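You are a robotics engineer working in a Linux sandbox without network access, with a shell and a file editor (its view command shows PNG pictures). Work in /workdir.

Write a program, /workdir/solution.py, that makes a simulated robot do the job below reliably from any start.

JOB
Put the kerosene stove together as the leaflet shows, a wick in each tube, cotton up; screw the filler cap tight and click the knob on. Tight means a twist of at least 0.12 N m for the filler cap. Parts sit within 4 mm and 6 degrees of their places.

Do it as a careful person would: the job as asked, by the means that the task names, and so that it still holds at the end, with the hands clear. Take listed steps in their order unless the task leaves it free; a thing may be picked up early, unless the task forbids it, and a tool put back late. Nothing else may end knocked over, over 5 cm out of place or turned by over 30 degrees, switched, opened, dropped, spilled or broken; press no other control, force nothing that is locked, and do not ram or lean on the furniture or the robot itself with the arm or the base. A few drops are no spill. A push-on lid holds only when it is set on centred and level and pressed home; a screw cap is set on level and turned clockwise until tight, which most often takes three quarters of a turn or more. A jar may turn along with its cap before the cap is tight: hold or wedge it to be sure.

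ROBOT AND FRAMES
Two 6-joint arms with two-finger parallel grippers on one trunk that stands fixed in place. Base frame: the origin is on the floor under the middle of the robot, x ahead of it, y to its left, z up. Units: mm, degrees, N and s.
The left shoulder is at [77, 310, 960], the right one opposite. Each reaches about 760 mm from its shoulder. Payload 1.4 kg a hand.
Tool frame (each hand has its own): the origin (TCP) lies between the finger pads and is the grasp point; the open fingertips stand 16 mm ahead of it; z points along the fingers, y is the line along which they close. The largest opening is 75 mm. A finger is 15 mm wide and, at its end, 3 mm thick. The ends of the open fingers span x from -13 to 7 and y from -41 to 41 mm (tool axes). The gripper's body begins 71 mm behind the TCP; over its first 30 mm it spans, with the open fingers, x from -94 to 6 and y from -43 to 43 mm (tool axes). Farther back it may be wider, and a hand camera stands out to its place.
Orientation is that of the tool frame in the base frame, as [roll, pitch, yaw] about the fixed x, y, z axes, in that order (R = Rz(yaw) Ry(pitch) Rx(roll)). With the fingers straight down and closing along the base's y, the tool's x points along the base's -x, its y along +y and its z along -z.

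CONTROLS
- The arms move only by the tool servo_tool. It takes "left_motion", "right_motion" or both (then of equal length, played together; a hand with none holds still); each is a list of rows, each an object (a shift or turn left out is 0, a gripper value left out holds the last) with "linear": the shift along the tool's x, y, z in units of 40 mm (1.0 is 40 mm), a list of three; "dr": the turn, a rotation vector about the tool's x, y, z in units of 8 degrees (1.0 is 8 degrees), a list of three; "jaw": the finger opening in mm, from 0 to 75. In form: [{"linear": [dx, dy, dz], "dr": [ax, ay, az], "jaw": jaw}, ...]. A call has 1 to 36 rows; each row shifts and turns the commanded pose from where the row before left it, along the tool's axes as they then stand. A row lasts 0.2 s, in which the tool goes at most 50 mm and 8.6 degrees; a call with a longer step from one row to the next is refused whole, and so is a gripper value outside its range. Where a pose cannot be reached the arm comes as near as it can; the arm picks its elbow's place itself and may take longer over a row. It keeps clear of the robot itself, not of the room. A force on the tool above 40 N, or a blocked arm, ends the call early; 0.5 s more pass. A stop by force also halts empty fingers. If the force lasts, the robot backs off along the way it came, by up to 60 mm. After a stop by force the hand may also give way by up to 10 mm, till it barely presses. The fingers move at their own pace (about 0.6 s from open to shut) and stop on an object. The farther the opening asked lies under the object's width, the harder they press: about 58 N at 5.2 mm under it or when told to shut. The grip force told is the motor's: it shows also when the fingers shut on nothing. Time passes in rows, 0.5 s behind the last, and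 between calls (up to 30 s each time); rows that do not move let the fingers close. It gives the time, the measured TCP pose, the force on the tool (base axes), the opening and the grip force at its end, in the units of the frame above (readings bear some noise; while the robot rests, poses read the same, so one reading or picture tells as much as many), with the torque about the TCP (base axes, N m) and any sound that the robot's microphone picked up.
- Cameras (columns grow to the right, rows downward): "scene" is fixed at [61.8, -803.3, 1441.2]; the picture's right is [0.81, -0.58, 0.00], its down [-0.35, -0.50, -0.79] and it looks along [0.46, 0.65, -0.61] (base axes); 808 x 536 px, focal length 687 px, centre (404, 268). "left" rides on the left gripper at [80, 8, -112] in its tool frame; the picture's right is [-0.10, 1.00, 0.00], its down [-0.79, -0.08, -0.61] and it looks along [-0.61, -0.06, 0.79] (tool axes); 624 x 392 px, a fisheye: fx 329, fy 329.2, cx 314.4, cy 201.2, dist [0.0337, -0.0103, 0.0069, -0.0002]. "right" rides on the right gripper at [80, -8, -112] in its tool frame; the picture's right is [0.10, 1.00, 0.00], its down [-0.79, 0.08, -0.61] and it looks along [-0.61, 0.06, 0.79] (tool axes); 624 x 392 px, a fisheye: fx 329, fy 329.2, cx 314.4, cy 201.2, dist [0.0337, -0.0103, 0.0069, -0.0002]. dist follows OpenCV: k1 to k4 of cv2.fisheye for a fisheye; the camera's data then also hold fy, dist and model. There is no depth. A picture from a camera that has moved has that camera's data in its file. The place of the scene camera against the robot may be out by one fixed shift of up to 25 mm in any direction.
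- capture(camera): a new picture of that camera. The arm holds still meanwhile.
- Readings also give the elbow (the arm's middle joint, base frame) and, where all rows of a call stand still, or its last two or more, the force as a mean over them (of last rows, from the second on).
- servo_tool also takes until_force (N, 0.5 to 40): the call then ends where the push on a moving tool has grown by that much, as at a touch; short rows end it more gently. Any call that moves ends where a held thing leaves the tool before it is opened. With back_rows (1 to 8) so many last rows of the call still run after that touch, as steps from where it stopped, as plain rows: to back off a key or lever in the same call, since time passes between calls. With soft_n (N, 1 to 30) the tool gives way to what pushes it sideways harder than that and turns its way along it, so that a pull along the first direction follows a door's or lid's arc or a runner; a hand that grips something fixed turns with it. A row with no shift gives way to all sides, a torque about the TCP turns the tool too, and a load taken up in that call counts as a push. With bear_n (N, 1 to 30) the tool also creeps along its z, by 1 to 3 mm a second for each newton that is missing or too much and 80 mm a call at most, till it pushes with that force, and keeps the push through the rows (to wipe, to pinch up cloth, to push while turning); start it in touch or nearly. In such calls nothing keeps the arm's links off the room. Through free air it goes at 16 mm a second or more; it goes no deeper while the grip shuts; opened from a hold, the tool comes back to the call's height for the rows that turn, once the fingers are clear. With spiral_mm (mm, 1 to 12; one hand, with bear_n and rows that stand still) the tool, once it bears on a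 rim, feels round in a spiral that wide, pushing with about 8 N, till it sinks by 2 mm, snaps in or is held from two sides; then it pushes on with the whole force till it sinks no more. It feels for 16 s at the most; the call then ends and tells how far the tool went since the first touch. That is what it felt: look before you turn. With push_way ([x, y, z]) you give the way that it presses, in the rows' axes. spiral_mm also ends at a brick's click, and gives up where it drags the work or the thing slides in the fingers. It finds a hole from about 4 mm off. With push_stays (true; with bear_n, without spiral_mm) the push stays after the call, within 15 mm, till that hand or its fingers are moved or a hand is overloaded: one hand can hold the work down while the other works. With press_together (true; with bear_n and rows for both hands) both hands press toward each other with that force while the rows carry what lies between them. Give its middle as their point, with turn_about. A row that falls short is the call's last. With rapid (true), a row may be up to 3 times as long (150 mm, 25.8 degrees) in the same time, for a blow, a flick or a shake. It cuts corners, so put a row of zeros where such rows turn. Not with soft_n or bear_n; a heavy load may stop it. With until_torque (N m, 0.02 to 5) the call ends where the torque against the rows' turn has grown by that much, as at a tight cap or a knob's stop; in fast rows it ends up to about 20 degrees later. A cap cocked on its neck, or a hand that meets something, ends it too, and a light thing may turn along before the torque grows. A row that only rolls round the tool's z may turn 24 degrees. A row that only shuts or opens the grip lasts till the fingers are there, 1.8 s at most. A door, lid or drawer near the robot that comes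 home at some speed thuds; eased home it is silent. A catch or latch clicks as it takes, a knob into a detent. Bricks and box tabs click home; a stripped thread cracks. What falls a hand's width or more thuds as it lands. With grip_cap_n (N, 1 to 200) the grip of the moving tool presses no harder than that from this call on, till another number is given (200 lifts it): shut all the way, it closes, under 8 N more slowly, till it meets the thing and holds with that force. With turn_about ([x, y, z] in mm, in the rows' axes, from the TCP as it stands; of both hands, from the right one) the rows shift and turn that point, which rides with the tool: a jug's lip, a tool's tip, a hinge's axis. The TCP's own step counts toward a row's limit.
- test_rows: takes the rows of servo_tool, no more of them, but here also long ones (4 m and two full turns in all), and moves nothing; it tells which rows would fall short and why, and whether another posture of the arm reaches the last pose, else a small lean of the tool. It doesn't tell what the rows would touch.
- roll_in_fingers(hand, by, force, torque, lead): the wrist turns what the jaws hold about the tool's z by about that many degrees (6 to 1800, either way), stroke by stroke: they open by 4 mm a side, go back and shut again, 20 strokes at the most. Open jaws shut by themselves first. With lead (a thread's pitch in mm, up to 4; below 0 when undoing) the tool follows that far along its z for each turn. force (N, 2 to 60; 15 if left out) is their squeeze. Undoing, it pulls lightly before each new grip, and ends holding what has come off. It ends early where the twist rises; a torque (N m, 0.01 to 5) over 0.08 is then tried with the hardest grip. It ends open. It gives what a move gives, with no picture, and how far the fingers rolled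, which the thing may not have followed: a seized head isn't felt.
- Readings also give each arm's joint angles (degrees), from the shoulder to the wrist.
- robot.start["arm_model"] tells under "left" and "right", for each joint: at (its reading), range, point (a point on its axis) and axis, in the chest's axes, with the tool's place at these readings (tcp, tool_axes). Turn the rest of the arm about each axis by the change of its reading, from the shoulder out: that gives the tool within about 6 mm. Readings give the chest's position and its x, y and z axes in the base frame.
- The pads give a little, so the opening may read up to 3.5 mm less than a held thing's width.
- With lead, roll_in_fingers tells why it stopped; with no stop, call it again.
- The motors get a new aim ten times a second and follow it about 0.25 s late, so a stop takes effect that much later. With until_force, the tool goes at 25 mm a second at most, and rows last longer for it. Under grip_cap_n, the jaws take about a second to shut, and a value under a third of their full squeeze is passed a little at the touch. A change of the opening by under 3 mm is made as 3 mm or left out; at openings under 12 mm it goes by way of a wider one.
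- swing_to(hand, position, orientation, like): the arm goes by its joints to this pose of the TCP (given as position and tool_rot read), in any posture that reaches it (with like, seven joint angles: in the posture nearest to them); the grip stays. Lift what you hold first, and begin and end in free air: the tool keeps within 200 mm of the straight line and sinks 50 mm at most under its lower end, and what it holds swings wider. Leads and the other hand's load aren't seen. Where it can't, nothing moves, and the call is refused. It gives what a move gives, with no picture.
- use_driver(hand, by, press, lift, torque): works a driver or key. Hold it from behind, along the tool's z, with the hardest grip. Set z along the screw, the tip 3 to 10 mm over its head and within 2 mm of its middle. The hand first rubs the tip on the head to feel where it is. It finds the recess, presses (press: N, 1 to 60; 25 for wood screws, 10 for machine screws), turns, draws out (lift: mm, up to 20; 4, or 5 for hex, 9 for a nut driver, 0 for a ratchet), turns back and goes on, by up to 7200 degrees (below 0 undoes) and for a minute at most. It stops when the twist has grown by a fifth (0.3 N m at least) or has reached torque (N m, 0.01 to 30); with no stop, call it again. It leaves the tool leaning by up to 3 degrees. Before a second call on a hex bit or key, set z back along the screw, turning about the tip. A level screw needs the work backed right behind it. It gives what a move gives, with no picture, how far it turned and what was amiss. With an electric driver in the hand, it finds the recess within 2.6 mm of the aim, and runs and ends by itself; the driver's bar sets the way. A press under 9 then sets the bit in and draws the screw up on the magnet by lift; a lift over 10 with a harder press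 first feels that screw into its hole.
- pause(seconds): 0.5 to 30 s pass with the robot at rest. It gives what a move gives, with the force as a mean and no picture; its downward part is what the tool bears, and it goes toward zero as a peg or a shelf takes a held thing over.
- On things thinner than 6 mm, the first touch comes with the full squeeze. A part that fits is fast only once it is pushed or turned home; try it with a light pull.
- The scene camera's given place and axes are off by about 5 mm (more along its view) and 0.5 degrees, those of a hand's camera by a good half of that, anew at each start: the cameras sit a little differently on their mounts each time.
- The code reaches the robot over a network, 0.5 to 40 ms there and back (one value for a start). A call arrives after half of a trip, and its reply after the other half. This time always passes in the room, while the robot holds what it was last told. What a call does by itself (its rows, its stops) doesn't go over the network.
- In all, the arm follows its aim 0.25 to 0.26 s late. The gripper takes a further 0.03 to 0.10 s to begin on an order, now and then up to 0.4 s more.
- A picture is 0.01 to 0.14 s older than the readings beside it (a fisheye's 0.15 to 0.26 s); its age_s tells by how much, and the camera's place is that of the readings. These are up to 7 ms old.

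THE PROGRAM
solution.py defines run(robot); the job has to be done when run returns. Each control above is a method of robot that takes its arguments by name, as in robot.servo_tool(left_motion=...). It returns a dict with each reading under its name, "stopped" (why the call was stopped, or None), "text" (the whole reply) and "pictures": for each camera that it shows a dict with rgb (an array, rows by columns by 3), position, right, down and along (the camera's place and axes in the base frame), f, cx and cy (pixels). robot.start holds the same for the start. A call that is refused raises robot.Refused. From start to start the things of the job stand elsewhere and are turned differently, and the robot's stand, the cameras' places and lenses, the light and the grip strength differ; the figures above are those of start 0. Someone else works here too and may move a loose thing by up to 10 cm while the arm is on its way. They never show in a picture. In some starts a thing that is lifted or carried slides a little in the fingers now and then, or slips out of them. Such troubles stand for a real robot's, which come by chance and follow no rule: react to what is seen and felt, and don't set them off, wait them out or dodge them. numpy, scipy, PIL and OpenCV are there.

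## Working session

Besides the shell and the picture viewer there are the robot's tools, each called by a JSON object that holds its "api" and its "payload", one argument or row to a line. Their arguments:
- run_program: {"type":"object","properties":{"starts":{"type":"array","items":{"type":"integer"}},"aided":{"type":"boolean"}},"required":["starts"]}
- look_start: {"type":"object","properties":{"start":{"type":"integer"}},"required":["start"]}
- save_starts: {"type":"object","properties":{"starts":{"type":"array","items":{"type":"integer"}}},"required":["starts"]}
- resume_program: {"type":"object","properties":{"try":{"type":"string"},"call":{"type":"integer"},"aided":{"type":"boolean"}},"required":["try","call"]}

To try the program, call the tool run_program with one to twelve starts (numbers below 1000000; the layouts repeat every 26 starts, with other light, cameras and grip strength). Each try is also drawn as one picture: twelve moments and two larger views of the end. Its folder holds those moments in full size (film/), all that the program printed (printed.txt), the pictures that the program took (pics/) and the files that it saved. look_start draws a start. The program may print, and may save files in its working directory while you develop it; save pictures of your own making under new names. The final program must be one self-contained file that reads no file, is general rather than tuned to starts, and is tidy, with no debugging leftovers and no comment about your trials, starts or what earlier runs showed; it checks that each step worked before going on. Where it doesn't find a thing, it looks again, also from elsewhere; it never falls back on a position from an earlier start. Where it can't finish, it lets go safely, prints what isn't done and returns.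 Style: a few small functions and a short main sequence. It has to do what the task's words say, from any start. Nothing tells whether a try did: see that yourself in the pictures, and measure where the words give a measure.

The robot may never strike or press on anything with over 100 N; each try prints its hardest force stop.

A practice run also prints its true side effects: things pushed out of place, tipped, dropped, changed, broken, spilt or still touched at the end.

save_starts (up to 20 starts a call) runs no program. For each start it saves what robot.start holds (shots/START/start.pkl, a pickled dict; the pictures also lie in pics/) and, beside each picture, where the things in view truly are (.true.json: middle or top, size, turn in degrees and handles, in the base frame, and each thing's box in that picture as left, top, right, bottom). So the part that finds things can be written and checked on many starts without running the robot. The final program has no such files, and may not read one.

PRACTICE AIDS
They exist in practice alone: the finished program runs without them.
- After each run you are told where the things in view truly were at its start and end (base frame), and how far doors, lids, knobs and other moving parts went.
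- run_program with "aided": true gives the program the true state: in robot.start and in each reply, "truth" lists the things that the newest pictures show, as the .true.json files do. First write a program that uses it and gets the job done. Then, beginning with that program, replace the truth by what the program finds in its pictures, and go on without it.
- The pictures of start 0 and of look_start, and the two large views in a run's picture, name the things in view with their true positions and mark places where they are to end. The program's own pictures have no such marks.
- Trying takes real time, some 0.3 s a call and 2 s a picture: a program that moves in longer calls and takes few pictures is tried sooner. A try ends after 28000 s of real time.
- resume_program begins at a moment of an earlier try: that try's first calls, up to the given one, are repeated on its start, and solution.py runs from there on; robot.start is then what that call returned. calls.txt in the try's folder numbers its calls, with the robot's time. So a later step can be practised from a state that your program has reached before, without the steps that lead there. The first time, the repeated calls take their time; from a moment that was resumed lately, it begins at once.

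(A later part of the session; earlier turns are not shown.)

```bash
cd /workdir; cat src/a_math.py src/b_shapes.py src/c_see.py
```

```text
"""Assembles the kerosene stove: knob, filler cap, wicks, sleeves, spreader, shield, pan support.

Lengths are in mm and angles in degrees. The world frame lies on the work board under the stove.
"""
from functools import partial
from itertools import product

import cv2
import numpy as np
from numpy.linalg import inv, norm
from scipy.sparse.csgraph import dijkstra
from scipy.spatial import ConvexHull
from scipy.spatial.transform import Rotation

X, Y, Z = np.eye(3)
RAD = np.pi / 180
BUNCH = 16


class Trouble(Exception):
    """A step did not go as it should."""


# ---------------------------------------------------------------- geometry

def frame(shift=(0, 0, 0), turn=(0, 0, 0)):
    """Rigid transforms from shifts and rotation vectors, which broadcast."""
    shift, turn = np.broadcast_arrays(np.asarray(shift, float), np.asarray(turn, float))
    m = np.tile(np.eye(4), shift.shape[:-1] + (1, 1))
    m[..., :3, :3] = Rotation.from_rotvec(turn.reshape(-1, 3) * RAD).as_matrix().reshape(m[..., :3, :3].shape)
    m[..., :3, 3] = shift
    return m


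def spin(axis, angle):
    return frame(turn=np.multiply.outer(angle, axis))


def twist(v):
    return frame(v[..., :3], v[..., 3:])


def untwist(m):
    return np.r_[m[:3, 3], Rotation.from_matrix(m[:3, :3]).as_rotvec(degrees=True)]


def adjoint(m):
    """Carries a twist from frame m to the frame that m is given in."""
    r = m[:3, :3]
    return np.block([[r, np.cross(m[:3, 3], r.T).T * RAD], [0 * r, r]])


def apply(m, points):
    return points @ np.swapaxes(m[..., :3, :3], -1, -2) + m[..., None, :3, 3]


def unit(v):
    return v / (norm(v, axis=-1, keepdims=True) + 1e-12)


def polar(radius, angle):
    return radius * np.cos(angle * RAD), radius * np.sin(angle * RAD)


def grid(*axes):
    return np.stack(np.meshgrid(*axes, indexing='ij'), -1).reshape(-1, len(axes)).astype(float)


def batches(items, size):
    return [items[k:k + size] for k in range(0, len(items), size)]


def bunches(points):
    """Points in bunches of near neighbours, each led by its most central one."""
    if len(points) <= BUNCH:
        return np.resize(points[norm(points - points.mean(0), axis=1).argsort()], (1, BUNCH, 3))
    points, half = points[points[:, np.ptp(points, axis=0).argmax()].argsort()], -len(points) // (2 * BUNCH) * -BUNCH
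    return np.r_[bunches(points[:half]), bunches(points[half:])]


def pointing(place, yaw, pitch):
    """Tool pose: fingers down, leant away from the camera's side by pitch, then turned by yaw."""
    return frame(place) @ spin(Z, yaw) @ spin(Y, 180 - np.asarray(pitch, float))


def raised(pose, height):
    return frame(np.multiply.outer(height, Z)) @ pose


def tilt_of(pose):
    return np.arccos(np.clip(pose[..., 2, 2], -1, 1)) / RAD


# ---------------------------------------------------------------- shapes

# Mean and spread of (green - red, yellow - blue, brightness), in log units.
PAINTS = {
    'air': ((-.06, .17, 5.0), (.15, .2, .5)),
    'board': ((-.03, .15, 5.35), (.04, .07, .22)),
    'side': ((-.13, .31, 4.8), (.05, .08, .25)),
    'wood': ((-.26, .45, 4.9), (.1, .13, .28)),
    'cup': ((-.21, .5, 4.6), (.06, .13, .34)),
    'hand': ((-.05, .13, 4.1), (.05, .08, .5)),
    'green': ((.32, .19, 4.4), (.14, .09, .3)),
    'leaf': ((.33, .17, 4.7), (.15, .09, .3)),
    'moss': ((.5, .14, 4.15), (.12, .09, .25)),
    'brass': ((-.26, 1.2, 4.5), (.12, .32, .45)),
    'gilt': ((-.2, 1.1, 4.75), (.13, .4, .45)),
    'bore': ((-.4, 1.55, 3.7), (.1, .45, .4)),
    'red': ((-.95, .62, 4.7), (.28, .2, .32)),
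    'hole': ((-1.35, .85, 3.7), (.45, .3, .5)),
    'black': ((-.06, .17, 4.1), (.05, .09, .35)),
    'steel': ((-.06, .21, 4.75), (.06, .09, .33)),
    'dotted': ((-.08, .24, 4.7), (.06, .1, .33)),
    'inside': ((-.06, .2, 4.35), (.05, .07, .3)),
    'rim': ((-.02, .1, 5.15), (.05, .09, .4)),
    'disc': ((0, .06, 5.2), (.04, .06, .3)),
    'tin': ((-.1, .28, 4.6), (.06, .11, .3)),
    'cotton': ((-.06, .21, 5.05), (.05, .1, .4)),
}
PAINT = {name: k for k, name in enumerate(PAINTS)}
HUE, HUE_SPREAD = np.array(list(PAINTS.values())).transpose(1, 0, 2)
BACKGROUND = [PAINT[name] for name in ('air', 'board', 'side', 'wood')]


def beads(lengths, gap):
    """Evenly spaced fractions along pieces of these lengths, and the piece that each lies on."""
    n = np.round(lengths / gap).astype(int)
    piece = np.repeat(np.arange(len(n)), n)
    return piece, (np.arange(n.sum()) - (np.cumsum(n) - n)[piece] + .5) / n[piece]


class Shape:
    """A body of lathes (x, y, [(radius, z, paint), ...]) and convex blocks (corners, paint)."""

    def __init__(self, lathes=(), blocks=()):
        self.bands = np.reshape([(x, y, a[0], a[1], b[0], b[1] + 1e-3 * (a[1] == b[1]), PAINT[a[2]])
                                 for x, y, line in lathes for a, b in zip(line, line[1:])], (-1, 7))
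        self.rings = np.reshape([(x, y, *v[:2]) for x, y, line in lathes for v in line], (-1, 4))
        self.tubes = [(x, y, *np.sort([v[:2] for v in line], 0)[[0, -1]].T) for x, y, line in lathes]
        self.blocks, edges = [], []
        for corners, paint in blocks:
            hull = ConvexHull(corners)
            faces = hull.equations
            self.blocks.append((np.unique(faces.round(5), axis=0), PAINT[paint]))
            edges += [hull.points[np.delete(hull.simplices[i], k)] for (i, k), j in np.ndenumerate(hull.neighbors)
                      if j > i and faces[i, :3] @ faces[j, :3] < .99]
        self.edges = np.reshape(edges, (-1, 2, 3))
        points = self.outline(1e4 * X, 4)[0]
        self.middle = (points.min(0) + points.max(0)) / 2
        self.radius = norm(points - self.middle, axis=1).max() + 2

    def outline(self, eye, gap):
        """Points and tangents on the edges, and on the silhouettes as seen from the eye."""
        x, y, r0, z0, r1, z1, _ = self.bands.T
        cos = (r0 + (eye[2] - z0) * (r1 - r0) / (z1 - z0)) / np.hypot(eye[0] - x, eye[1] - y)
        lines = [self.edges]
        for side in (1, -1):
            a = np.arctan2(eye[1] - y, eye[0] - x) + side * np.arccos(np.clip(cos, -1, 1))
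            ends = [np.c_[x + r * np.cos(a), y + r * np.sin(a), z] for r, z in ((r0, z0), (r1, z1))]
            lines.append(np.stack(ends, 1)[abs(cos) < 1])
        lines = np.concatenate(lines)
        span = lines[:, 1] - lines[:, 0]
        i, t = beads(norm(span, axis=1), gap)
        j, a = beads(2 * np.pi * self.rings[:, 2], gap)
        (x, y, r, z), (c, s) = self.rings[j].T, polar(1, 360 * a)
        return (np.r_[lines[i, 0] + t[:, None] * span[i], np.c_[x + r * c, y + r * s, z]],
                np.r_[unit(span[i]), np.c_[-s, c, 0 * a]])

    def cast(self, eye, rays):
        """Distance along each ray from the eye to the body, and the paint that it meets."""
        x, y, r0, z0, r1, z1, paints = self.bands.T[..., None]
        dx, dy, dz = rays.T
        slope = (r1 - r0) / (z1 - z0)
        x, y, r = eye[0] - x, eye[1] - y, r0 + slope * (eye[2] - z0)
        a, b = dx * dx + dy * dy - (slope * dz) ** 2, x * dx + y * dy - r * slope * dz
        disc = b * b - a * (x * x + y * y - r * r)
        hits, paints = [], [*paints[:, 0]] * 2
        for side in (1, -1):
            t = (side * np.sqrt(abs(disc)) - b) / a
            z = eye[2] + t * dz
            hits += [*np.where((disc > 0) & (t > 0) & ((z - z0) * (z - z1) <= 0), t, np.inf)]
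        for faces, paint in self.blocks:
            along = faces[:, :3] @ rays.T + 1e-12
            t = -(faces[:, :3] @ eye + faces[:, 3])[:, None] / along
            enter, leave = np.where(along < 0, t, -np.inf).max(0), np.where(along > 0, t, np.inf).min(0)
            hits.append(np.where((enter < leave) & (enter > 0), enter, np.inf))
            paints.append(paint)
        return np.min(hits, 0), np.array(paints, int)[np.argmin(hits, 0)]

    def distance(self, points):
        """How far points lie outside the body, on the safe side."""
        gaps = [(faces[:, :3] @ points.T + faces[:, 3:]).max(0) for faces, _ in self.blocks]
        for x, y, (r0, r1), (z0, z1) in self.tubes:
            r, z = np.hypot(points[:, 0] - x, points[:, 1] - y), points[:, 2]
            dr, dz = np.maximum(r - r1, r0 - r if r0 else -r1), np.maximum(z0 - z, z - z1)
            gaps.append(np.where((dr > 0) & (dz > 0), np.hypot(dr, dz), np.maximum(dr, dz)))
        return np.min(gaps, 0)

    def skin(self, gap):
        """Points all over the surface."""
        eyes = 1e4 * np.c_[(*polar(1, np.arange(0, 180, 15)), np.zeros(12))]
        points = [self.outline(eye, gap)[0] for eye in eyes]
        for faces, _ in self.blocks:
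            own = points[0][(points[0] @ faces[:, :3].T + faces[:, 3]).max(1) < .1]
            cloud = grid(*[np.arange(a, b + 1, gap) for a, b in zip(own.min(0), own.max(0))])
            points.append(cloud[abs((cloud @ faces[:, :3].T + faces[:, 3]).max(1) + gap / 2) <= gap / 2 + .1])
        points = np.concatenate(points)
        return points[np.unique((points / gap * 1.5).round(), axis=0, return_index=True)[1]]


def pipe(x, y, outer, inner, z0, z1, paint, lip=None, bore=None):
    return x, y, [(outer, z0, paint), (outer, z1, lip or paint), (inner, z1, bore or paint),
                  (inner, z0, lip or paint), (outer, z0, paint)]


def finger(side):
    sections = ((15.9, -6, 0, 2.8), (-10.6, -27.7, .5, 7.5), (-46, -61.6, 3.5, 22.2), (-48, -88, 3.8, 23.7),
                (-66, -90, 3.8, 23.7))
    cuts = [grid((back, 6.4), (side * inner, side * outer), (z,)) for z, back, inner, outer in sections]
    return Shape(blocks=[(np.r_[a, b], 'hand') for a, b in zip(cuts, cuts[1:])])


TABLE_EDGE, TABLE_TOP = -245, -12
PAN_FLOOR, NECK_SHOULDER, TUBE_TOP, POST_SHOULDER = 75.5, 84.2, 103.2, 195.2
TUBES = [polar(40, 22.5 + 45 * k) for k in range(8)]
POSTS = [polar(90, 120 * k) for k in range(3)]
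CUPS = [(-160, 69 + 38 * k) for k in range(8)]
NECK, PIN = polar(94.1, 162), polar(122.3, 207)

STOVE = Shape(
    [(0, 0, [(110, 0, 'green'), (115, 5, 'green'), (115, 45.7, 'green'), (105.8, 56.4, 'green'), (0, 62, '')]),
     (0, 0, [(0, 69.6, 'steel'), (74.8, 69.6, 'steel'), (74.8, PAN_FLOOR, 'steel'), (0, PAN_FLOOR, '')]),
     pipe(0, 0, 74.8, 72.3, PAN_FLOOR, 83, 'steel', 'rim'),
     (*NECK, [(11.5, 56, 'steel'), (11.5, 84.2, 'steel'), (9.85, 84.2, 'brass'), (9.85, 94.4, 'brass'),
              (7.6, 94.4, 'inside'), (0, 94.4, '')]),
     (*PIN, [(3.3, 66, 'steel'), (3.3, 79, 'steel'), (0, 79, '')])]
    + [pipe(*at, 7.9, 5.85, PAN_FLOOR, TUBE_TOP, 'brass', bore='bore') for at in TUBES]
    + [(*at, [(6.1, 56, 'green'), (6.1, POST_SHOULDER, 'green'), (3.5, POST_SHOULDER, 'steel'),
              (3.5, 203, 'steel'), (1.5, 207, 'steel'), (0, 207, '')]) for at in POSTS],
    [(apply(spin(Z, 207), grid((50, 130.6), (-5, 5), (63, 66))), 'steel')])
RACK = Shape([pipe(*at, 9.7, 6.5, 0, 14, 'cup') for at in CUPS])
BOARD = Shape(blocks=[(grid((-215, 125), (-420, 420), (-.02, 0)), 'board'),
                      (grid((-215, 125), (-420, 420), (TABLE_TOP, -.02)), 'side')])
TABLE = Shape(blocks=[(grid((TABLE_EDGE, 400), (-900, 900), (-60, TABLE_TOP)), 'wood')])
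LEAFLET = Shape(blocks=[(grid((160, 400), (-100, 520), (TABLE_TOP, 260)), 'air')])
STAND = Shape([(x, y, [(65, 856, 'hand'), (65, top, 'hand'), (0, top, '')])
               for x, y, top in ((60, 300, 1100), (60, -300, 1100), (-55, 0, 1700))],
              [(grid((-95, 162), (-425, 425), (700, 856)), 'hand')])
FINGERS = {side: finger(side) for side in (1, -1)}
HAND = Shape([(-44, 0, [(0, -205, 'hand'), (32, -205, 'hand'), (32, -100, '')])],
             [(grid((-94, 10), (-46, 46), (-102, -65)), 'hand'), (grid((-98, -70), (-18, 18), (-138, -102)), 'hand'),
              (grid((-15, 80), (-12, 12), (-133, -114)), 'hand')])
CAMERA = Shape(blocks=[(grid((-15, 15), (-15, 15), (-28, 2)), 'hand')])
LIMBS = [Shape([(0, 0, [(0, -30, 'hand'), (42, -30, 'hand'), (42, end, 'hand'), (0, end, '')])])
         for end in (300, 290, 105, 105)]

WICK = Shape([(0, 0, [(0, 0, 'tin'), (3.5, 0, 'tin'), (5, 2, 'tin'), (5, 28, 'cotton'), (4.6, 29, 'cotton'),
                      (4.6, 51.5, 'cotton'), (0, 52, '')])])
KNOB = Shape([(0, 0, [(0, 14, 'hole'), (4.3, 14, 'hole'), (4.3, 0, 'red'), (10.7, 0, 'red'), (10.8, 16, 'red'),
                      (11.3, 22, 'red'), (8.5, 28, 'red'), (0, 28, '')])])
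CAP = Shape([(0, 0, [(0, 14, 'bore'), (11, 14, 'bore'), (11, 0, 'brass'), (15.1, 0, 'brass'), (15.1, 15, 'brass'),
                     (13.6, 18, 'gilt'), (0, 18, '')])])
INNER = Shape([pipe(0, 0, 29.7, 27.8, 0, 88, 'dotted', 'rim', 'inside')])
OUTER = Shape([pipe(0, 0, 52, 50.2, 0, 96, 'dotted', 'rim', 'inside')])
SHIELD = Shape([pipe(0, 0, 69.1, 67.1, 0, 112, 'green', 'leaf', 'moss')])
SPREADER = Shape([(0, 0, [(0, 0, 'inside'), (26.5, 0, 'inside'), (26.5, 8, 'inside'), (33, 8, 'disc'),
                          (33, 10, 'disc'), (7, 13.5, '')]),
                  (0, 0, [(7, 13.5, 'steel'), (7, 25.5, 'steel'), (5.5, 28, 'disc'), (0, 28, '')])])
SUPPORT = Shape([pipe(0, 0, 103, 98.5, 0, 11, 'black')] + [pipe(*at, 8.4, 4.5, 0, 11.5, 'black') for at in POSTS],
                [(apply(spin(Z, a), grid((38.6, 102), (-1.7, 1.7), (4, 25))), 'black') for a in range(30, 360, 60)])


# ---------------------------------------------------------------- pictures

class Picture:
    """A picture from a hand's fisheye camera."""

    def __init__(self, data, camera):
        self.camera = camera
        self.rgb = data['rgb'].astype(np.float32)
        red, green, blue = np.log(self.rgb + 8).transpose(2, 0, 1)
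        self.hue = np.dstack([green - red, (red + green) / 2 - blue, (red + green + blue) / 3])
        strokes = np.uint8([np.eye(11), np.eye(11)[::-1], np.eye(11)[[5] * 11], np.eye(11)[[5] * 11].T])
        around = np.min([cv2.morphologyEx(green, cv2.MORPH_CLOSE, stroke) for stroke in strokes], 0)
        self.looks = np.dstack([self.hue, cv2.GaussianBlur(np.float32(around - green > .25), (0, 0), 5)])
        self.focal, self.centre = np.array([data['f'], data['fy']]), np.array([data['cx'], data['cy']])
        self.lens = np.r_[data['dist'][::-1], 1]

    def project(self, points):
        r = norm(points[..., :2], axis=-1, keepdims=True) + 1e-9
        angle = np.arctan2(r, points[..., 2:])
        return self.centre + self.focal * points[..., :2] / r * angle * np.polyval(self.lens, angle ** 2)

    def rays(self, pixels):
        xy = (pixels - self.centre) / self.focal
        angle = bent = norm(xy, axis=-1, keepdims=True) + 1e-9
        for _ in range(5):
            angle = bent / np.polyval(self.lens, angle ** 2)
        return np.concatenate([xy / bent * np.sin(angle), np.cos(angle)], -1)

    def holds(self, pixels):
        half = np.array(self.rgb.shape[1::-1]) / 2
        return (abs(pixels - half) < half - 4).all(-1)


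def sample(image, pixels):
    flat = np.float32(pixels).reshape(-1, 2)
    rows = np.resize(flat, (len(flat) // 1024 + 1, 1024, 2))
    values = cv2.remap(image, rows, None, cv2.INTER_LINEAR, borderMode=cv2.BORDER_REPLICATE)
    return values.reshape(-1, image.shape[2])[:len(flat)].reshape(*pixels.shape[:-1], image.shape[2])


def likeness(looks, paint):
    """The log-likelihood that a paint shows this hue and this density of dark dots."""
    misses = 4 * np.log1p(((looks[..., :3] - HUE[paint]) / HUE_SPREAD[paint]) ** 2 / 7) + np.log(HUE_SPREAD[paint])
    return (paint == PAINT['dotted']) * np.minimum(200 * looks[..., 3] - 4, 5) - misses.sum(-1)


def cast(view, rays):
    """Depth and paint along rays, for a view {thing: its pose in the camera's frame}."""
    depth, paint = np.full(len(rays), np.inf), np.zeros(len(rays), int)
    for thing, pose in view.items():
        middle = apply(pose, thing.shape.middle)[0]
        k = np.flatnonzero(middle @ middle - np.maximum(rays @ middle, 0) ** 2 < thing.shape.radius ** 2)
        if len(k):
            d, p = thing.shape.cast(inv(pose)[:3, 3], rays[k] @ pose[:3, :3])
            paint[k], depth[k] = np.where(d < depth[k], p, paint[k]), np.minimum(d, depth[k])
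    return depth, paint


class Contour:
    """The visible paint borders of some things, and how they shift when these things move."""

    def __init__(self, picture, view, things, spacing):
        pieces = []
        for k, thing in enumerate(things):
            pose, eye = view[thing], inv(view[thing])[:3, 3]
            own, tangent = thing.shape.outline(eye, .7 * spacing * max(norm(eye), 120) / picture.focal[0])
            moves = np.concatenate([np.broadcast_to(np.eye(3), (len(own), 3, 3)),
                                    np.cross(np.eye(3), own[:, None]) * RAD], 1)
            pieces.append((np.full(len(own), k), apply(pose, own), tangent @ pose[:3, :3].T, moves @ pose[:3, :3].T))
        owner, points, tangent, moves = map(np.concatenate, zip(*pieces))
        pixels, depth = picture.project(points), norm(points, axis=1)
        along = picture.project(points + .1 * tangent) - pixels
        normal = unit(along)[:, ::-1] * (1, -1)
        run = np.cumsum(np.minimum(norm(np.diff(pixels, axis=0, prepend=0), axis=1) / spacing, 1)) // 1
        k = np.flatnonzero((points[:, 2] > 10) & picture.holds(pixels) & (np.diff(run, prepend=0) > 0))
        k = k[cast(view, unit(points[k]))[0] > depth[k] - 1]
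        beside = np.concatenate([pixels[k] + step * normal[k] for step in (.4, 1.8, -.4, -1.8)])
        a, far_a, b, far_b = cast(view, picture.rays(beside))[1].reshape(4, -1)
        shaded = ((far_a == PAINT['hand']) | (far_b == PAINT['hand'])) & (things[0].shape not in FINGERS.values())
        k, a, b = (values[(a != b) & ~shaded] for values in (k, far_a, far_b))
        self.picture, self.owner, self.pixels, self.normal = picture, owner[k], pixels[k], normal[k]
        self.shift = (picture.project(points[k, None] + .01 * moves[k]) - pixels[k, None]) / .01
        weight = (HUE[a] - HUE[b]) / (HUE_SPREAD[a] ** 2 + HUE_SPREAD[b] ** 2)
        contrast = (weight * (HUE[a] - HUE[b])).sum(1)
        self.weight, self.clear = weight / (contrast[:, None] + 1e-9), contrast > 1.5

    def search(self, shift, x, rng):
        """Cross-entropy search for the unknowns x, of unit prior, that lay the contour on the picture."""
        k = rng.permutation(np.flatnonzero(self.clear))[:400]
        if len(k) < 8:
            return x
        gain, ways = np.linalg.svd(shift[k].transpose(0, 2, 1).reshape(-1, len(x)), full_matrices=False)[1:]
        ways = ways[:max(1, min(6, (gain > np.sqrt(len(k))).sum()))]
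        shift, mean, cov = ways @ shift[k], np.zeros(len(ways)), 1.5 * np.eye(len(ways))
        for blur in (3, 2.6, 2.2, 1.8, 1.4):
            hue = cv2.GaussianBlur(self.picture.hue, (0, 0), blur)
            tries = np.r_[[mean], rng.multivariate_normal(mean, cov, 400)]
            pixels, step = self.pixels[k] + np.einsum('nj,kji->nki', tries, shift), 1.3 * blur * self.normal[k]
            match = ((sample(hue, pixels + step) - sample(hue, pixels - step)) * self.weight[k]).sum(2)
            best = tries[np.argsort(.002 * (tries ** 2).sum(1) - np.clip(match, -.3, .7).mean(1))[:25]]
            mean, cov = best[:8].mean(0), np.cov(best.T) + .15 * cov
        return x + mean @ ways

    def edges(self, reach):
        """Offsets along each normal, and how much an edge at each looks like the expected one."""
        steps = np.arange(-reach - 3, reach + 3.1, .5)
        pixels = self.pixels[:, None] + steps[:, None] * self.normal[:, None]
        along = self.normal[:, None, ::-1] * (1, -1)
        rgb, hue = (sum(sample(image, pixels + k * along) for k in (-1, 0, 1)) / 3
                    for image in (self.picture.rgb, self.picture.hue))
        slope = norm(rgb[:, 8:-2] + rgb[:, 7:-3] + rgb[:, 6:-4] - rgb[:, 4:-6] - rgb[:, 3:-7] - rgb[:, 2:-8], axis=2)
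        low, mid, high = slope[:, :-2], slope[:, 1:-1], slope[:, 2:]
        match = ((hue[:, 11:-1] - hue[:, 1:-11]) * self.weight[:, None]).sum(2)
        match = np.where(self.clear[:, None], np.clip(2 * match - .2, 0, 1), .6)
        offsets = steps[6:-6] + np.clip(.25 * (high - low) / np.maximum(2 * mid - low - high, 1e-6), -1, 1)
        return offsets, ((mid >= low) & (mid > high)) * match * mid ** 2 / (mid ** 2 + 45 ** 2)

    def refine(self, shift, x, reach):
        """Draws the contour onto nearby edges; gives the unknowns x and their covariance.

        One more unknown allows for glare and blur, which make a thing look stouter or slimmer."""
        offsets, strength = self.edges(reach)
        outward = np.sign(((self.pixels - self.pixels.sum(0) / max(len(offsets), 1)) * self.normal).sum(1))
        gain, x, step = np.c_[(shift * self.normal[:, None]).sum(2), .6 * outward], np.r_[x, 0], np.zeros(len(x) + 1)
        for width in np.linspace(reach / 2, reach / 6 + .35, 5):
            pull = strength * np.exp(-.5 * ((offsets - (gain @ step)[:, None]) / width) ** 2)
            aim, self.found = (pull * offsets).sum(1) / (pull.sum(1) + 1e-9), pull.sum(1) / (pull.sum(1) + .15)
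            weight = self.found / (2.25 + width ** 2)
            cov = inv(gain.T @ (gain * weight[:, None]) + np.eye(len(x)))
            step = cov @ (gain.T @ (weight * aim) - x)
        return (x + step)[:-1], cov[:-1, :-1]
```

```bash
cd /workdir; cat src/d_world.py src/e_arm.py
```

```text
# ---------------------------------------------------------------- what is known of the room

class Thing:
    """A rigid body, posed in the frame of whatever carries it. While it is not found, its pose is None.

    The arms keep farther from it by its berth."""

    def __init__(self, world, shape, pose=None, carrier=None, spreads=np.zeros(6), berth=0):
        self.world, self.shape, self.pose, self.carrier, self.berth = world, shape, pose, carrier, berth
        self.slot = world.reserve(spreads)
        world.things.append(self)

    def place(self, change=None):
        """Its pose in the world, were the world's state changed so."""
        pose = self.pose if change is None else self.pose @ twist(change[self.slot])
        return self.carrier.place(change) @ pose if self.carrier else pose

    def gain(self):
        """How it moves in the world as the state changes."""
        rows = self.carrier.gain() if self.carrier else np.zeros((6, len(self.world.state)))
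        rows[:, self.slot] += adjoint(self.place())
        return rows

    def doubt(self, other):
        """Spreads of its pose against another thing or an arm, in that one's axes."""
        rows = adjoint(inv(other.place())) @ (self.gain() - other.gain())
        return np.sqrt(abs(np.diag(rows @ self.world.cov @ rows.T)))

    def middle(self):
        return apply(self.place(), self.shape.middle)[0]

    def put(self, pose, spreads=0, carrier=None):
        """Forgets what was known of the thing and sets it down anew."""
        self.pose, self.carrier = pose, carrier
        self.world.cov[self.slot], self.world.cov[:, self.slot] = 0, 0
        if pose is not None:
            self.loosen(spreads)

    def loosen(self, spreads):
        """Allows for a shift and turn in the carrier's axes, about the pads that hold it or its middle."""
        pivot = PAD * Z if isinstance(self.carrier, Arm) else apply(self.pose, self.shape.middle)[0]
        root = adjoint(inv(self.pose) @ frame(pivot)) * spreads
        self.world.cov[self.slot, self.slot] += root @ root.T


class World:
    """A Kalman filter over the poses of all things, the robot's stand and the errors of its arms."""

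    def __init__(self):
        self.state, self.cov = np.zeros(0), np.zeros((0, 0))
        self.things, self.parts, self.arms, self.mover, self.clicked = [], [], [], None, False
        self.rng = np.random.default_rng(0)
        self.stand, self.stove = Thing(self, STAND, berth=12), Thing(self, STOVE)
        self.board, self.table = (Thing(self, shape, frame(), berth=-2) for shape in (BOARD, TABLE))
        self.rack, self.leaflet = Thing(self, RACK, frame()), Thing(self, LEAFLET, frame())
        self.landmarks = [self.stove, self.board, self.rack]

    def reserve(self, spreads):
        n, k = len(self.state), len(spreads)
        self.state, self.cov = np.pad(self.state, (0, k)), np.pad(self.cov, (0, k))
        self.cov[n:, n:] = np.diag(np.square(spreads))
        return slice(n, n + k)

    def found(self, skip=()):
        return [thing for thing in self.things if thing.pose is not None and thing not in skip]

    def moving(self):
        return [thing for arm in self.arms for thing in arm.body]

    def view(self, camera, change=None):
        """Poses in the camera's frame, were the state changed so."""
        to_camera = inv(camera.place(change))
        return {thing: to_camera @ thing.place(change) for thing in self.found((camera,))}

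    def match(self, picture, things, search=True):
        """Fits the things' outlines to the picture. Gives the fitted contour; nothing is learnt yet."""
        eye = picture.camera.gain()
        rows = np.concatenate([adjoint(inv(thing.place())) @ (thing.gain() - eye) for thing in things])
        sizes, ways = np.linalg.eigh(rows @ self.cov @ rows.T)
        gain = self.cov @ rows.T @ (ways[:, sizes > 1e-6] / np.sqrt(sizes[sizes > 1e-6]))
        moves, x = (rows @ gain).reshape(len(things), 6, -1), np.zeros(gain.shape[1])
        for reach in (None, 7, 4, 2)[not search:]:
            contour = Contour(picture, self.view(picture.camera, gain @ x), things, 3 if reach else 4)
            shift = moves[contour.owner].transpose(0, 2, 1) @ contour.shift
            if reach:
                x, cov = contour.refine(shift, x, reach)
            else:
                x = contour.search(shift, x, self.rng)
        contour.change, contour.learnt = gain @ x, gain @ (np.eye(len(x)) - cov) @ gain.T
        contour.quality, contour.surprise = contour.found.sum() / (np.where(contour.clear, 1, .7).sum() + 3), x @ x
        return contour

    def learn(self, contour):
        self.state, self.cov = self.state + contour.change, self.cov - contour.learnt
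        for thing in self.found():
            thing.pose = thing.pose @ twist(self.state[thing.slot])
            self.state[thing.slot] = 0

    def see(self, pictures, things, jolt=None):
        """Learns where the things are, and gives how well each picture shows them.

        Three guesses compete: the things are just where they were thought to be, or near there, or the first
        has been jolted by such spreads. The last is believed only on good evidence."""
        before, outcomes = (self.state, self.cov, [thing.pose for thing in self.things]), []
        for doubt, search, spreads in ((.02, False, 0), (0, True, 0), (.12, True, jolt))[:2 + (jolt is not None)]:
            self.recall(*before)
            things[0].loosen(spreads)
            contours = []
            for picture in pictures:
                contours.append(self.match(picture, things, search))
                if contours[-1].quality > (.35 if len(contours[-1].found) < 150 else .25):
                    self.learn(contours[-1])
            worth = np.mean([contour.quality - .01 * contour.surprise for contour in contours]) - doubt
            outcomes.append((worth, contours, (self.state, self.cov, [thing.pose for thing in self.things])))
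        _, contours, after = max(outcomes, key=lambda outcome: outcome[0])
        self.recall(*after)
        return [contour.quality for contour in contours]

    def recall(self, state, cov, poses):
        self.state, self.cov = state.copy(), cov.copy()
        for thing, pose in zip(self.things, poses):
            thing.pose = pose

    def clearance(self, points, radii=0, skip=(), easy=()):
        """The least gap, up to FAR, round each set of bunches of balls. Easy things may be passed closely."""
        gaps, radii = np.full(len(points), FAR), np.broadcast_to(radii, points.shape[1])
        reach = norm(points - points[:, :, :1], axis=3).max(2)
        for thing in self.found(skip):
            away = norm(points[:, :, 0] - thing.middle(), axis=2) - thing.shape.radius - thing.berth
            i, j = np.nonzero(away - reach - radii < gaps[:, None])
            scale, margin = (4, thing.berth + 2) if thing in easy else (1, thing.berth)
            for count in (1, BUNCH):
                own = apply(inv(thing.place()), points[i, j, :count].reshape(-1, 3))
                gap = thing.shape.distance(own).reshape(-1, count).min(1) - radii[j] - margin
                np.minimum.at(gaps, i, gap * scale)
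                i, j = np.array([i, j])[:, (gap - reach[i, j]) * scale < gaps[i]]
        return gaps


# ---------------------------------------------------------------- arms

LINKS = ((0, 0, 0), (20, 0, 0), (0, 0, 264), (245, 0, 60), (74, 0, 0), (0, 0, 0))
AXES = np.array([Z, Y, Y, Y, Z, X])
FLANGE = frame((166.4, 0, -44), 90 * Y)
LIMITS = np.array([(-140, -88, -66, -88, -88, -118), (140, 118, 85, 88, 88, 118)])
LEVERS = np.array([7, 7, 6, 4, 3, 2])  # mm that the hand moves for a degree of each joint
STIFFNESS = np.array([80, 80, 80, 10, 10, 10]) * 1000 * RAD  # N mm a degree
FRICTION = .28  # degrees by which a joint trails its command
SAG = np.array([[8], [1.5]])  # the most that a command is shifted and turned to make up for a miss
SHAKE = FRICTION * np.array([2, -2, 1.7, -1.7, 1.4, -1.4, 1, -1, .6, -.6, 0])
PARKED = 35, -15, 5, 82, 0, 0
WAVES = 30
PAD = 7  # the pads' middle lies this far ahead of the TCP
OPEN, SHUT = 75, .3
FAR = 50.
FINGER_SKIN = bunches(np.r_[FINGERS[1].skin(9), [p for p in FINGERS[1].skin(4) if p[2] > -8]]).reshape(-1, 3)


class Arm:
    """One arm with its gripper and camera. Its joints' errors are learnt from the pictures."""

    def __init__(self, robot, world, side):
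        self.robot, self.world, self.side = robot, world, side
        model = robot.start['arm_model'][side]['point']
        self.root = frame(np.add(robot.start['chest position'], (*model[0][:2], model[1][2])))
        self.waves, self.phases = world.rng.normal(0, 1 / 55, (6, WAVES)), world.rng.uniform(0, 7, WAVES)
        self.slot = world.reserve(np.tile(np.r_[.15, 1.3, np.full(WAVES, .7 * np.sqrt(2 / WAVES))], 6))
        self.camera = Thing(world, CAMERA, None, self, (1.5, 1.5, 3, .2, .2, .2))
        self.fingers = [Thing(world, FINGERS[k], None, self) for k in (1, -1)]
        self.limbs = [Thing(world, shape, None, world.stand) for shape in LIMBS]
        self.body = [self.camera, *self.fingers, *self.limbs, Thing(world, HAND, frame(), self)]
        for thing in self.body:
            thing.berth = 15
        self.read(robot.start)
        self.order, self.jaw, self.load, self.sag = self.reading, OPEN, None, np.zeros((2, 3))
        data = robot.start['pictures'][side]
        mount = frame(data['position'])
        mount[:3, :3] = np.c_[data['right'], data['down'], data['along']]
        self.camera.pose = twist(untwist(inv(self.reading) @ mount))
        self.skin = bunches(np.r_[HAND.skin(12), apply(self.camera.pose, CAMERA.skin(10))])
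        world.mover = self

    def other(self):
        return self.world.arms[self is self.world.arms[0]]

    def read(self, reply):
        turn = Rotation.from_euler('xyz', reply[self.side + '_tool_rot'], degrees=True)
        self.reading = frame(reply[self.side + '_position'], turn.as_rotvec(degrees=True))
        self.reply, self.width, self.joints = reply, reply[self.side + '_gripper_width'], self.solve(self.reading)
        self.fingers[0].pose, self.fingers[1].pose = frame(np.outer((.5, -.5), self.width * Y))
        for limb, joint, slant in zip(self.limbs, self.chain(self.joints)[1:], (0, np.arctan2(245, 60) / RAD, 90, 0)):
            limb.pose = joint @ spin(Y, slant)

    def chain(self, joints):
        """Frames of the six joints and of the tool, in the robot's frame."""
        frames = [self.root]
        for link, axis, angle in zip(LINKS, AXES, np.moveaxis(joints, -1, 0)):
            frames.append(frames[-1] @ frame(link, np.multiply.outer(angle, axis)))
        return np.array(np.broadcast_arrays(*frames[1:], frames[-1] @ FLANGE))

    def solve(self, pose):
        """Joint angles for poses in the robot's frame; out of reach, the elbow comes out straight."""
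        wrist = inv(self.root) @ pose @ inv(FLANGE)
        x, y, z = np.moveaxis(wrist[..., :3, 3], -1, 0)
        swing = np.arctan2(y, x) / RAD
        m = spin(Z, -swing) @ wrist
        dip = np.arctan2(-m[..., 2, 0], m[..., 0, 0])
        out, up = np.hypot(x, y) - 74 * np.cos(dip) - 20, z + 74 * np.sin(dip)
        upper, fore = 264, np.hypot(245, 60)
        bend = np.arccos(np.clip((out ** 2 + up ** 2 - upper ** 2 - fore ** 2) / (2 * upper * fore), -1, 1))
        lift = np.arctan2(out, up) - np.arctan2(fore * np.sin(bend), upper + fore * np.cos(bend))
        elbow = bend - np.arctan2(245, 60)
        return np.stack([swing * RAD, lift, elbow, dip - lift - elbow, np.arcsin(np.clip(m[..., 1, 0], -1, 1)),
                         np.arctan2(-m[..., 1, 2], m[..., 1, 1])], -1) / RAD

    def error_terms(self, joints):
        """Each joint's error is a passing part, a fixed one and smooth waves over the posture."""
        waves = np.cos(joints @ self.waves + self.phases)
        return np.concatenate([np.ones(waves.shape[:-1] + (2,)), waves], -1)

    def error(self, joints, change=None):
        weights = self.world.state[self.slot] + (0 if change is None else change[self.slot])
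        return self.error_terms(joints) @ weights.reshape(6, -1).T

    def frames(self, joints, change=None):
        """Where the joints and the tool truly are in the world at these readings."""
        return self.world.stand.place(change) @ self.chain(joints + self.error(joints, change))

    def place(self, change=None):
        return self.frames(self.joints, change)[-1]

    def gain(self):
        rows = self.world.stand.gain()
        moves = np.array([adjoint(f)[:, 3:] @ axis for f, axis in zip(self.frames(self.joints), AXES)])
        rows[:, self.slot] = np.kron(moves.T, self.error_terms(self.joints))
        return rows

    def joints_for(self, pose):
        """The joint readings at which the tool truly has these poses in the world."""
        true = self.solve(inv(self.world.stand.pose) @ pose)
        return true - self.error(true - self.error(true))

    def slack(self, joints):
        return np.minimum(joints - LIMITS[0], LIMITS[1] - joints).min(-1)

    def clearance(self, joints, jaw, load=None, skip=(), easy=()):
        """The least gap around the arm, its hand and the bunched points of a load, at each posture."""
        frames = self.frames(joints)
        links = [frames[k, :, :3, 3] * (1 - t) + frames[k + 1, :, :3, 3] * t
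                 for k, count in ((2, BUNCH - 5), (3, 4)) for t in np.linspace(0, 1, count)]
        points = [np.stack(links, 1), apply(frames[4], 65 * Z[None]), apply(frames[-1], self.skin.reshape(-1, 3))]
        points += [apply(frames[-1] @ frame(np.multiply.outer(jaw / 2, side * Y)), FINGER_SKIN * (1, side, 1))
                   for side in (1, -1)]
        points += [] if load is None else [apply(frames[-1], load.reshape(-1, 3))]
        points = np.concatenate(points, 1).reshape(len(joints), -1, BUNCH, 3)
        radii = np.r_[42, [1] * len(self.skin), [0] * (points.shape[1] - len(self.skin) - 1)]
        return self.world.clearance(points, radii, [*self.body, self.load, *skip], easy)

    def bend(self, joints, push=0):
        """How far the command must lead the soft joints to bear the load and to press straight down."""
        frames = self.chain(joints)
        axes, origins = np.einsum('j...ik,jk->...ji', frames[:-1, ..., :3, :3], AXES), frames[:-1, ..., :3, 3]
        forces = [(PAD * Z, -push)]
        if self.load:
            forces.append((apply(self.load.pose, self.load.shape.middle)[0], self.load.weight))
        return sum((np.cross(apply(frames[-1], at[None]) - np.moveaxis(origins, 0, -2), Z) * axes).sum(-1)
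                   * np.asarray(force)[..., None] for at, force in forces) / STIFFNESS

    def send(self, joints, rest=2, **options):
        """Commands postures, one a row."""
        poses = self.chain(np.reshape(joints, (-1, 6)))[-1]
        poses = [self.order, *poses @ twist((self.sag @ poses[:, :3, :3]).reshape(-1, 6))]
        steps = [untwist(inv(a) @ b) for a, b in zip(poses, poses[1:])]
        steps = [row for step in steps for row in split(step)] + [np.zeros(6)] * rest
        rows = [{'linear': (s[:3] / 40).tolist(), 'dr': (s[3:] / 8).tolist(), 'jaw': float(self.jaw)} for s in steps]
        for motion in batches(rows, 36):
            before = self.joints
            self.read(self.robot.servo_tool(**{self.side + '_motion': motion}, **options))
            self.drift(abs(self.joints - before))
            self.world.clicked |= any(sound in self.reply['text'] for sound in ('snap', 'click'))
            if self.reply['stopped'] or 'short by' in self.reply['text']:
                lead = 0 if self.reply['stopped'] else self.bend(self.joints)
                self.order, self.sag = self.chain(self.joints + lead)[-1], 0 * self.sag
                raise Trouble(f'the {self.side} arm was stopped: {self.reply["stopped"] or "out of reach"}')
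        self.order = poses[-1]

    def drift(self, travel):
        """Lets the passing part of each joint's error fade and be renewed as the joints move."""
        world, k = self.world, np.arange(self.slot.start, self.slot.stop, WAVES + 2)
        keep = np.exp(-.03 - travel / 3 - travel.sum() / 100)
        world.state[k] *= keep
        world.cov[k] *= keep[:, None]
        world.cov[:, k] *= keep
        world.cov[k, k] += .15 ** 2 * (1 - keep ** 2)

    def route(self, goal, margin=18):
        """A chain of postures to the goal that keeps clear of everything, by two random trees that meet."""
        ends, rng = np.array([self.joints, goal]), self.world.rng
        load = self.load and bunches(apply(self.load.pose, self.load.shape.skin(8)))
        room = self.clearance(ends, self.jaw, load) - 1.5

        def clear(a, b):
            joints = np.linspace(a, b, int(norm((b - a) * LEVERS) / 12) + 2)
            need = np.minimum(margin, (room + .05 * norm((joints[:, None] - ends) * LEVERS, axis=2)).min(1))
            return all((self.clearance(joints[k], self.jaw, load) >= need[k]).all()
                       for k in (np.s_[::-5], np.s_[:]))
        trees = [[ends[0]]], [[ends[1]]]
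        for k in range(2000):
            own, other = trees[k % 2], trees[1 - k % 2]
            branch, size = own[rng.integers(len(own))], rng.uniform(.3, 1) * min(120 + 3 * k, 200)
            if k:
                pose = self.chain(branch[-1] + (other[0][0] - branch[-1]) * rng.uniform(0, .8) ** 3)[-1]
                node = self.solve(frame(rng.normal((-.2, 0, .8), .2 + min(k, 80) / 200) * size) @ pose
                                  @ frame(turn=rng.normal(0, min(k, 80) / 1000, 3) * size))
                if self.slack(node) < 2 or not clear(branch[-1], node):
                    continue
                branch = branch + [node]
                own.append(branch)
            rest = min(other, key=lambda way: norm((way[-1] - branch[-1]) * LEVERS))
            if clear(branch[-1], rest[-1]):
                nodes = (branch + rest[::-1])[::1 - k % 2 * 2]
                for i in range(len(nodes)):
                    del nodes[i + 1:next((j for j in range(len(nodes) - 1, i + 1, -1) if clear(nodes[i], nodes[j])), 0)]
                return nodes
        raise Trouble(f'no clear way for the {self.side} arm')

    def travel(self, pose):
        """Goes to a pose round everything that is known, easing at each corner of the way."""
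        corners, joints, self.world.mover = self.route(self.joints_for(pose)), [], self
        for a, b in zip(corners, corners[1:]):
            ends = self.chain(np.linspace(a, b, 9))[-1]
            steps = np.abs([untwist(inv(p) @ q) for p, q in zip(ends, ends[1:])])
            n = int(12 * max(norm(steps[:, :3], axis=1).max() / (22 if self.load else 38),
                             norm(steps[:, 3:], axis=1).max() / 7)) + 1
            t = np.arange(1, n + 1)[:, None] / n
            joints += [*a + (b - a) * t * t * (3 - 2 * t)]
        self.glide(np.array(joints))

    def glide(self, joints, push=0, **options):
        """Runs through postures, allowing for the joints' give and friction."""
        way = np.tanh(np.diff(joints, axis=0, prepend=[self.joints]) / .03)
        self.send(joints + self.bend(joints, push) + FRICTION * way, **options)

    def slide(self, pose, speed=10, **options):
        """Goes straight to a nearby pose."""
        step = untwist(inv(self.place()) @ pose)
        n = int(max(norm(step[:3]) / speed, norm(step[3:]) / 5)) + 1
        self.glide(self.joints_for(self.place() @ twist(np.arange(1, n + 1)[:, None] / n * step)), **options)

    def settle(self, pose, within=.8):
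        """Shakes the joints through their friction onto a pose that is already near."""
        goal = self.joints_for(pose)
        for k in range(4):
            if norm((self.place() - pose)[:3, 3] * (1, 1, .3)) < within:
                break
            miss = untwist(inv(self.reading) @ self.chain(goal)[-1]).reshape(2, 3) @ self.reading[:3, :3].T
            self.sag = np.clip(self.sag + .5 * (k > 0) * miss, -SAG, SAG)
            self.send(goal + self.bend(goal) + np.outer(SHAKE, np.sign(goal - self.joints)))

    def grip(self, jaw, force=200):
        self.jaw = jaw
        self.send([], rest=6, grip_cap_n=force)

    def pose_at(self, posture):
        """The tool's pose for a posture of the left arm, which the right one mirrors."""
        return self.frames(np.multiply(posture, (np.sign(self.root[1, 3]), 1, 1, 1, 1, 1)))[-1]

    def park(self):
        if norm((self.place() - self.pose_at(PARKED))[:3, 3]) > 40:
            self.travel(self.pose_at(PARKED))

    def look(self):
        return Picture(self.robot.capture(camera=self.side)['pictures'][self.side], self.camera)

    def glance(self):
        """Takes a picture, and learns from it where the hand and the stove are."""
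        world, picture = self.world, self.look()
        world.stove.loosen((.2, .2, 0, 0, 0, .1))
        world.see([picture], world.landmarks, (8, 8, 0, 0, 0, 4))
        return picture


def split(step):
    """A step as equal rows that are short enough for the servo."""
    n = int(max(norm(step[:3]) / 48, norm(step[3:]) / 8.3)) + 1
    ends = twist(np.arange(n + 1)[:, None] / n * step)
    return [untwist(inv(a) @ b) for a, b in zip(ends, ends[1:])]
```

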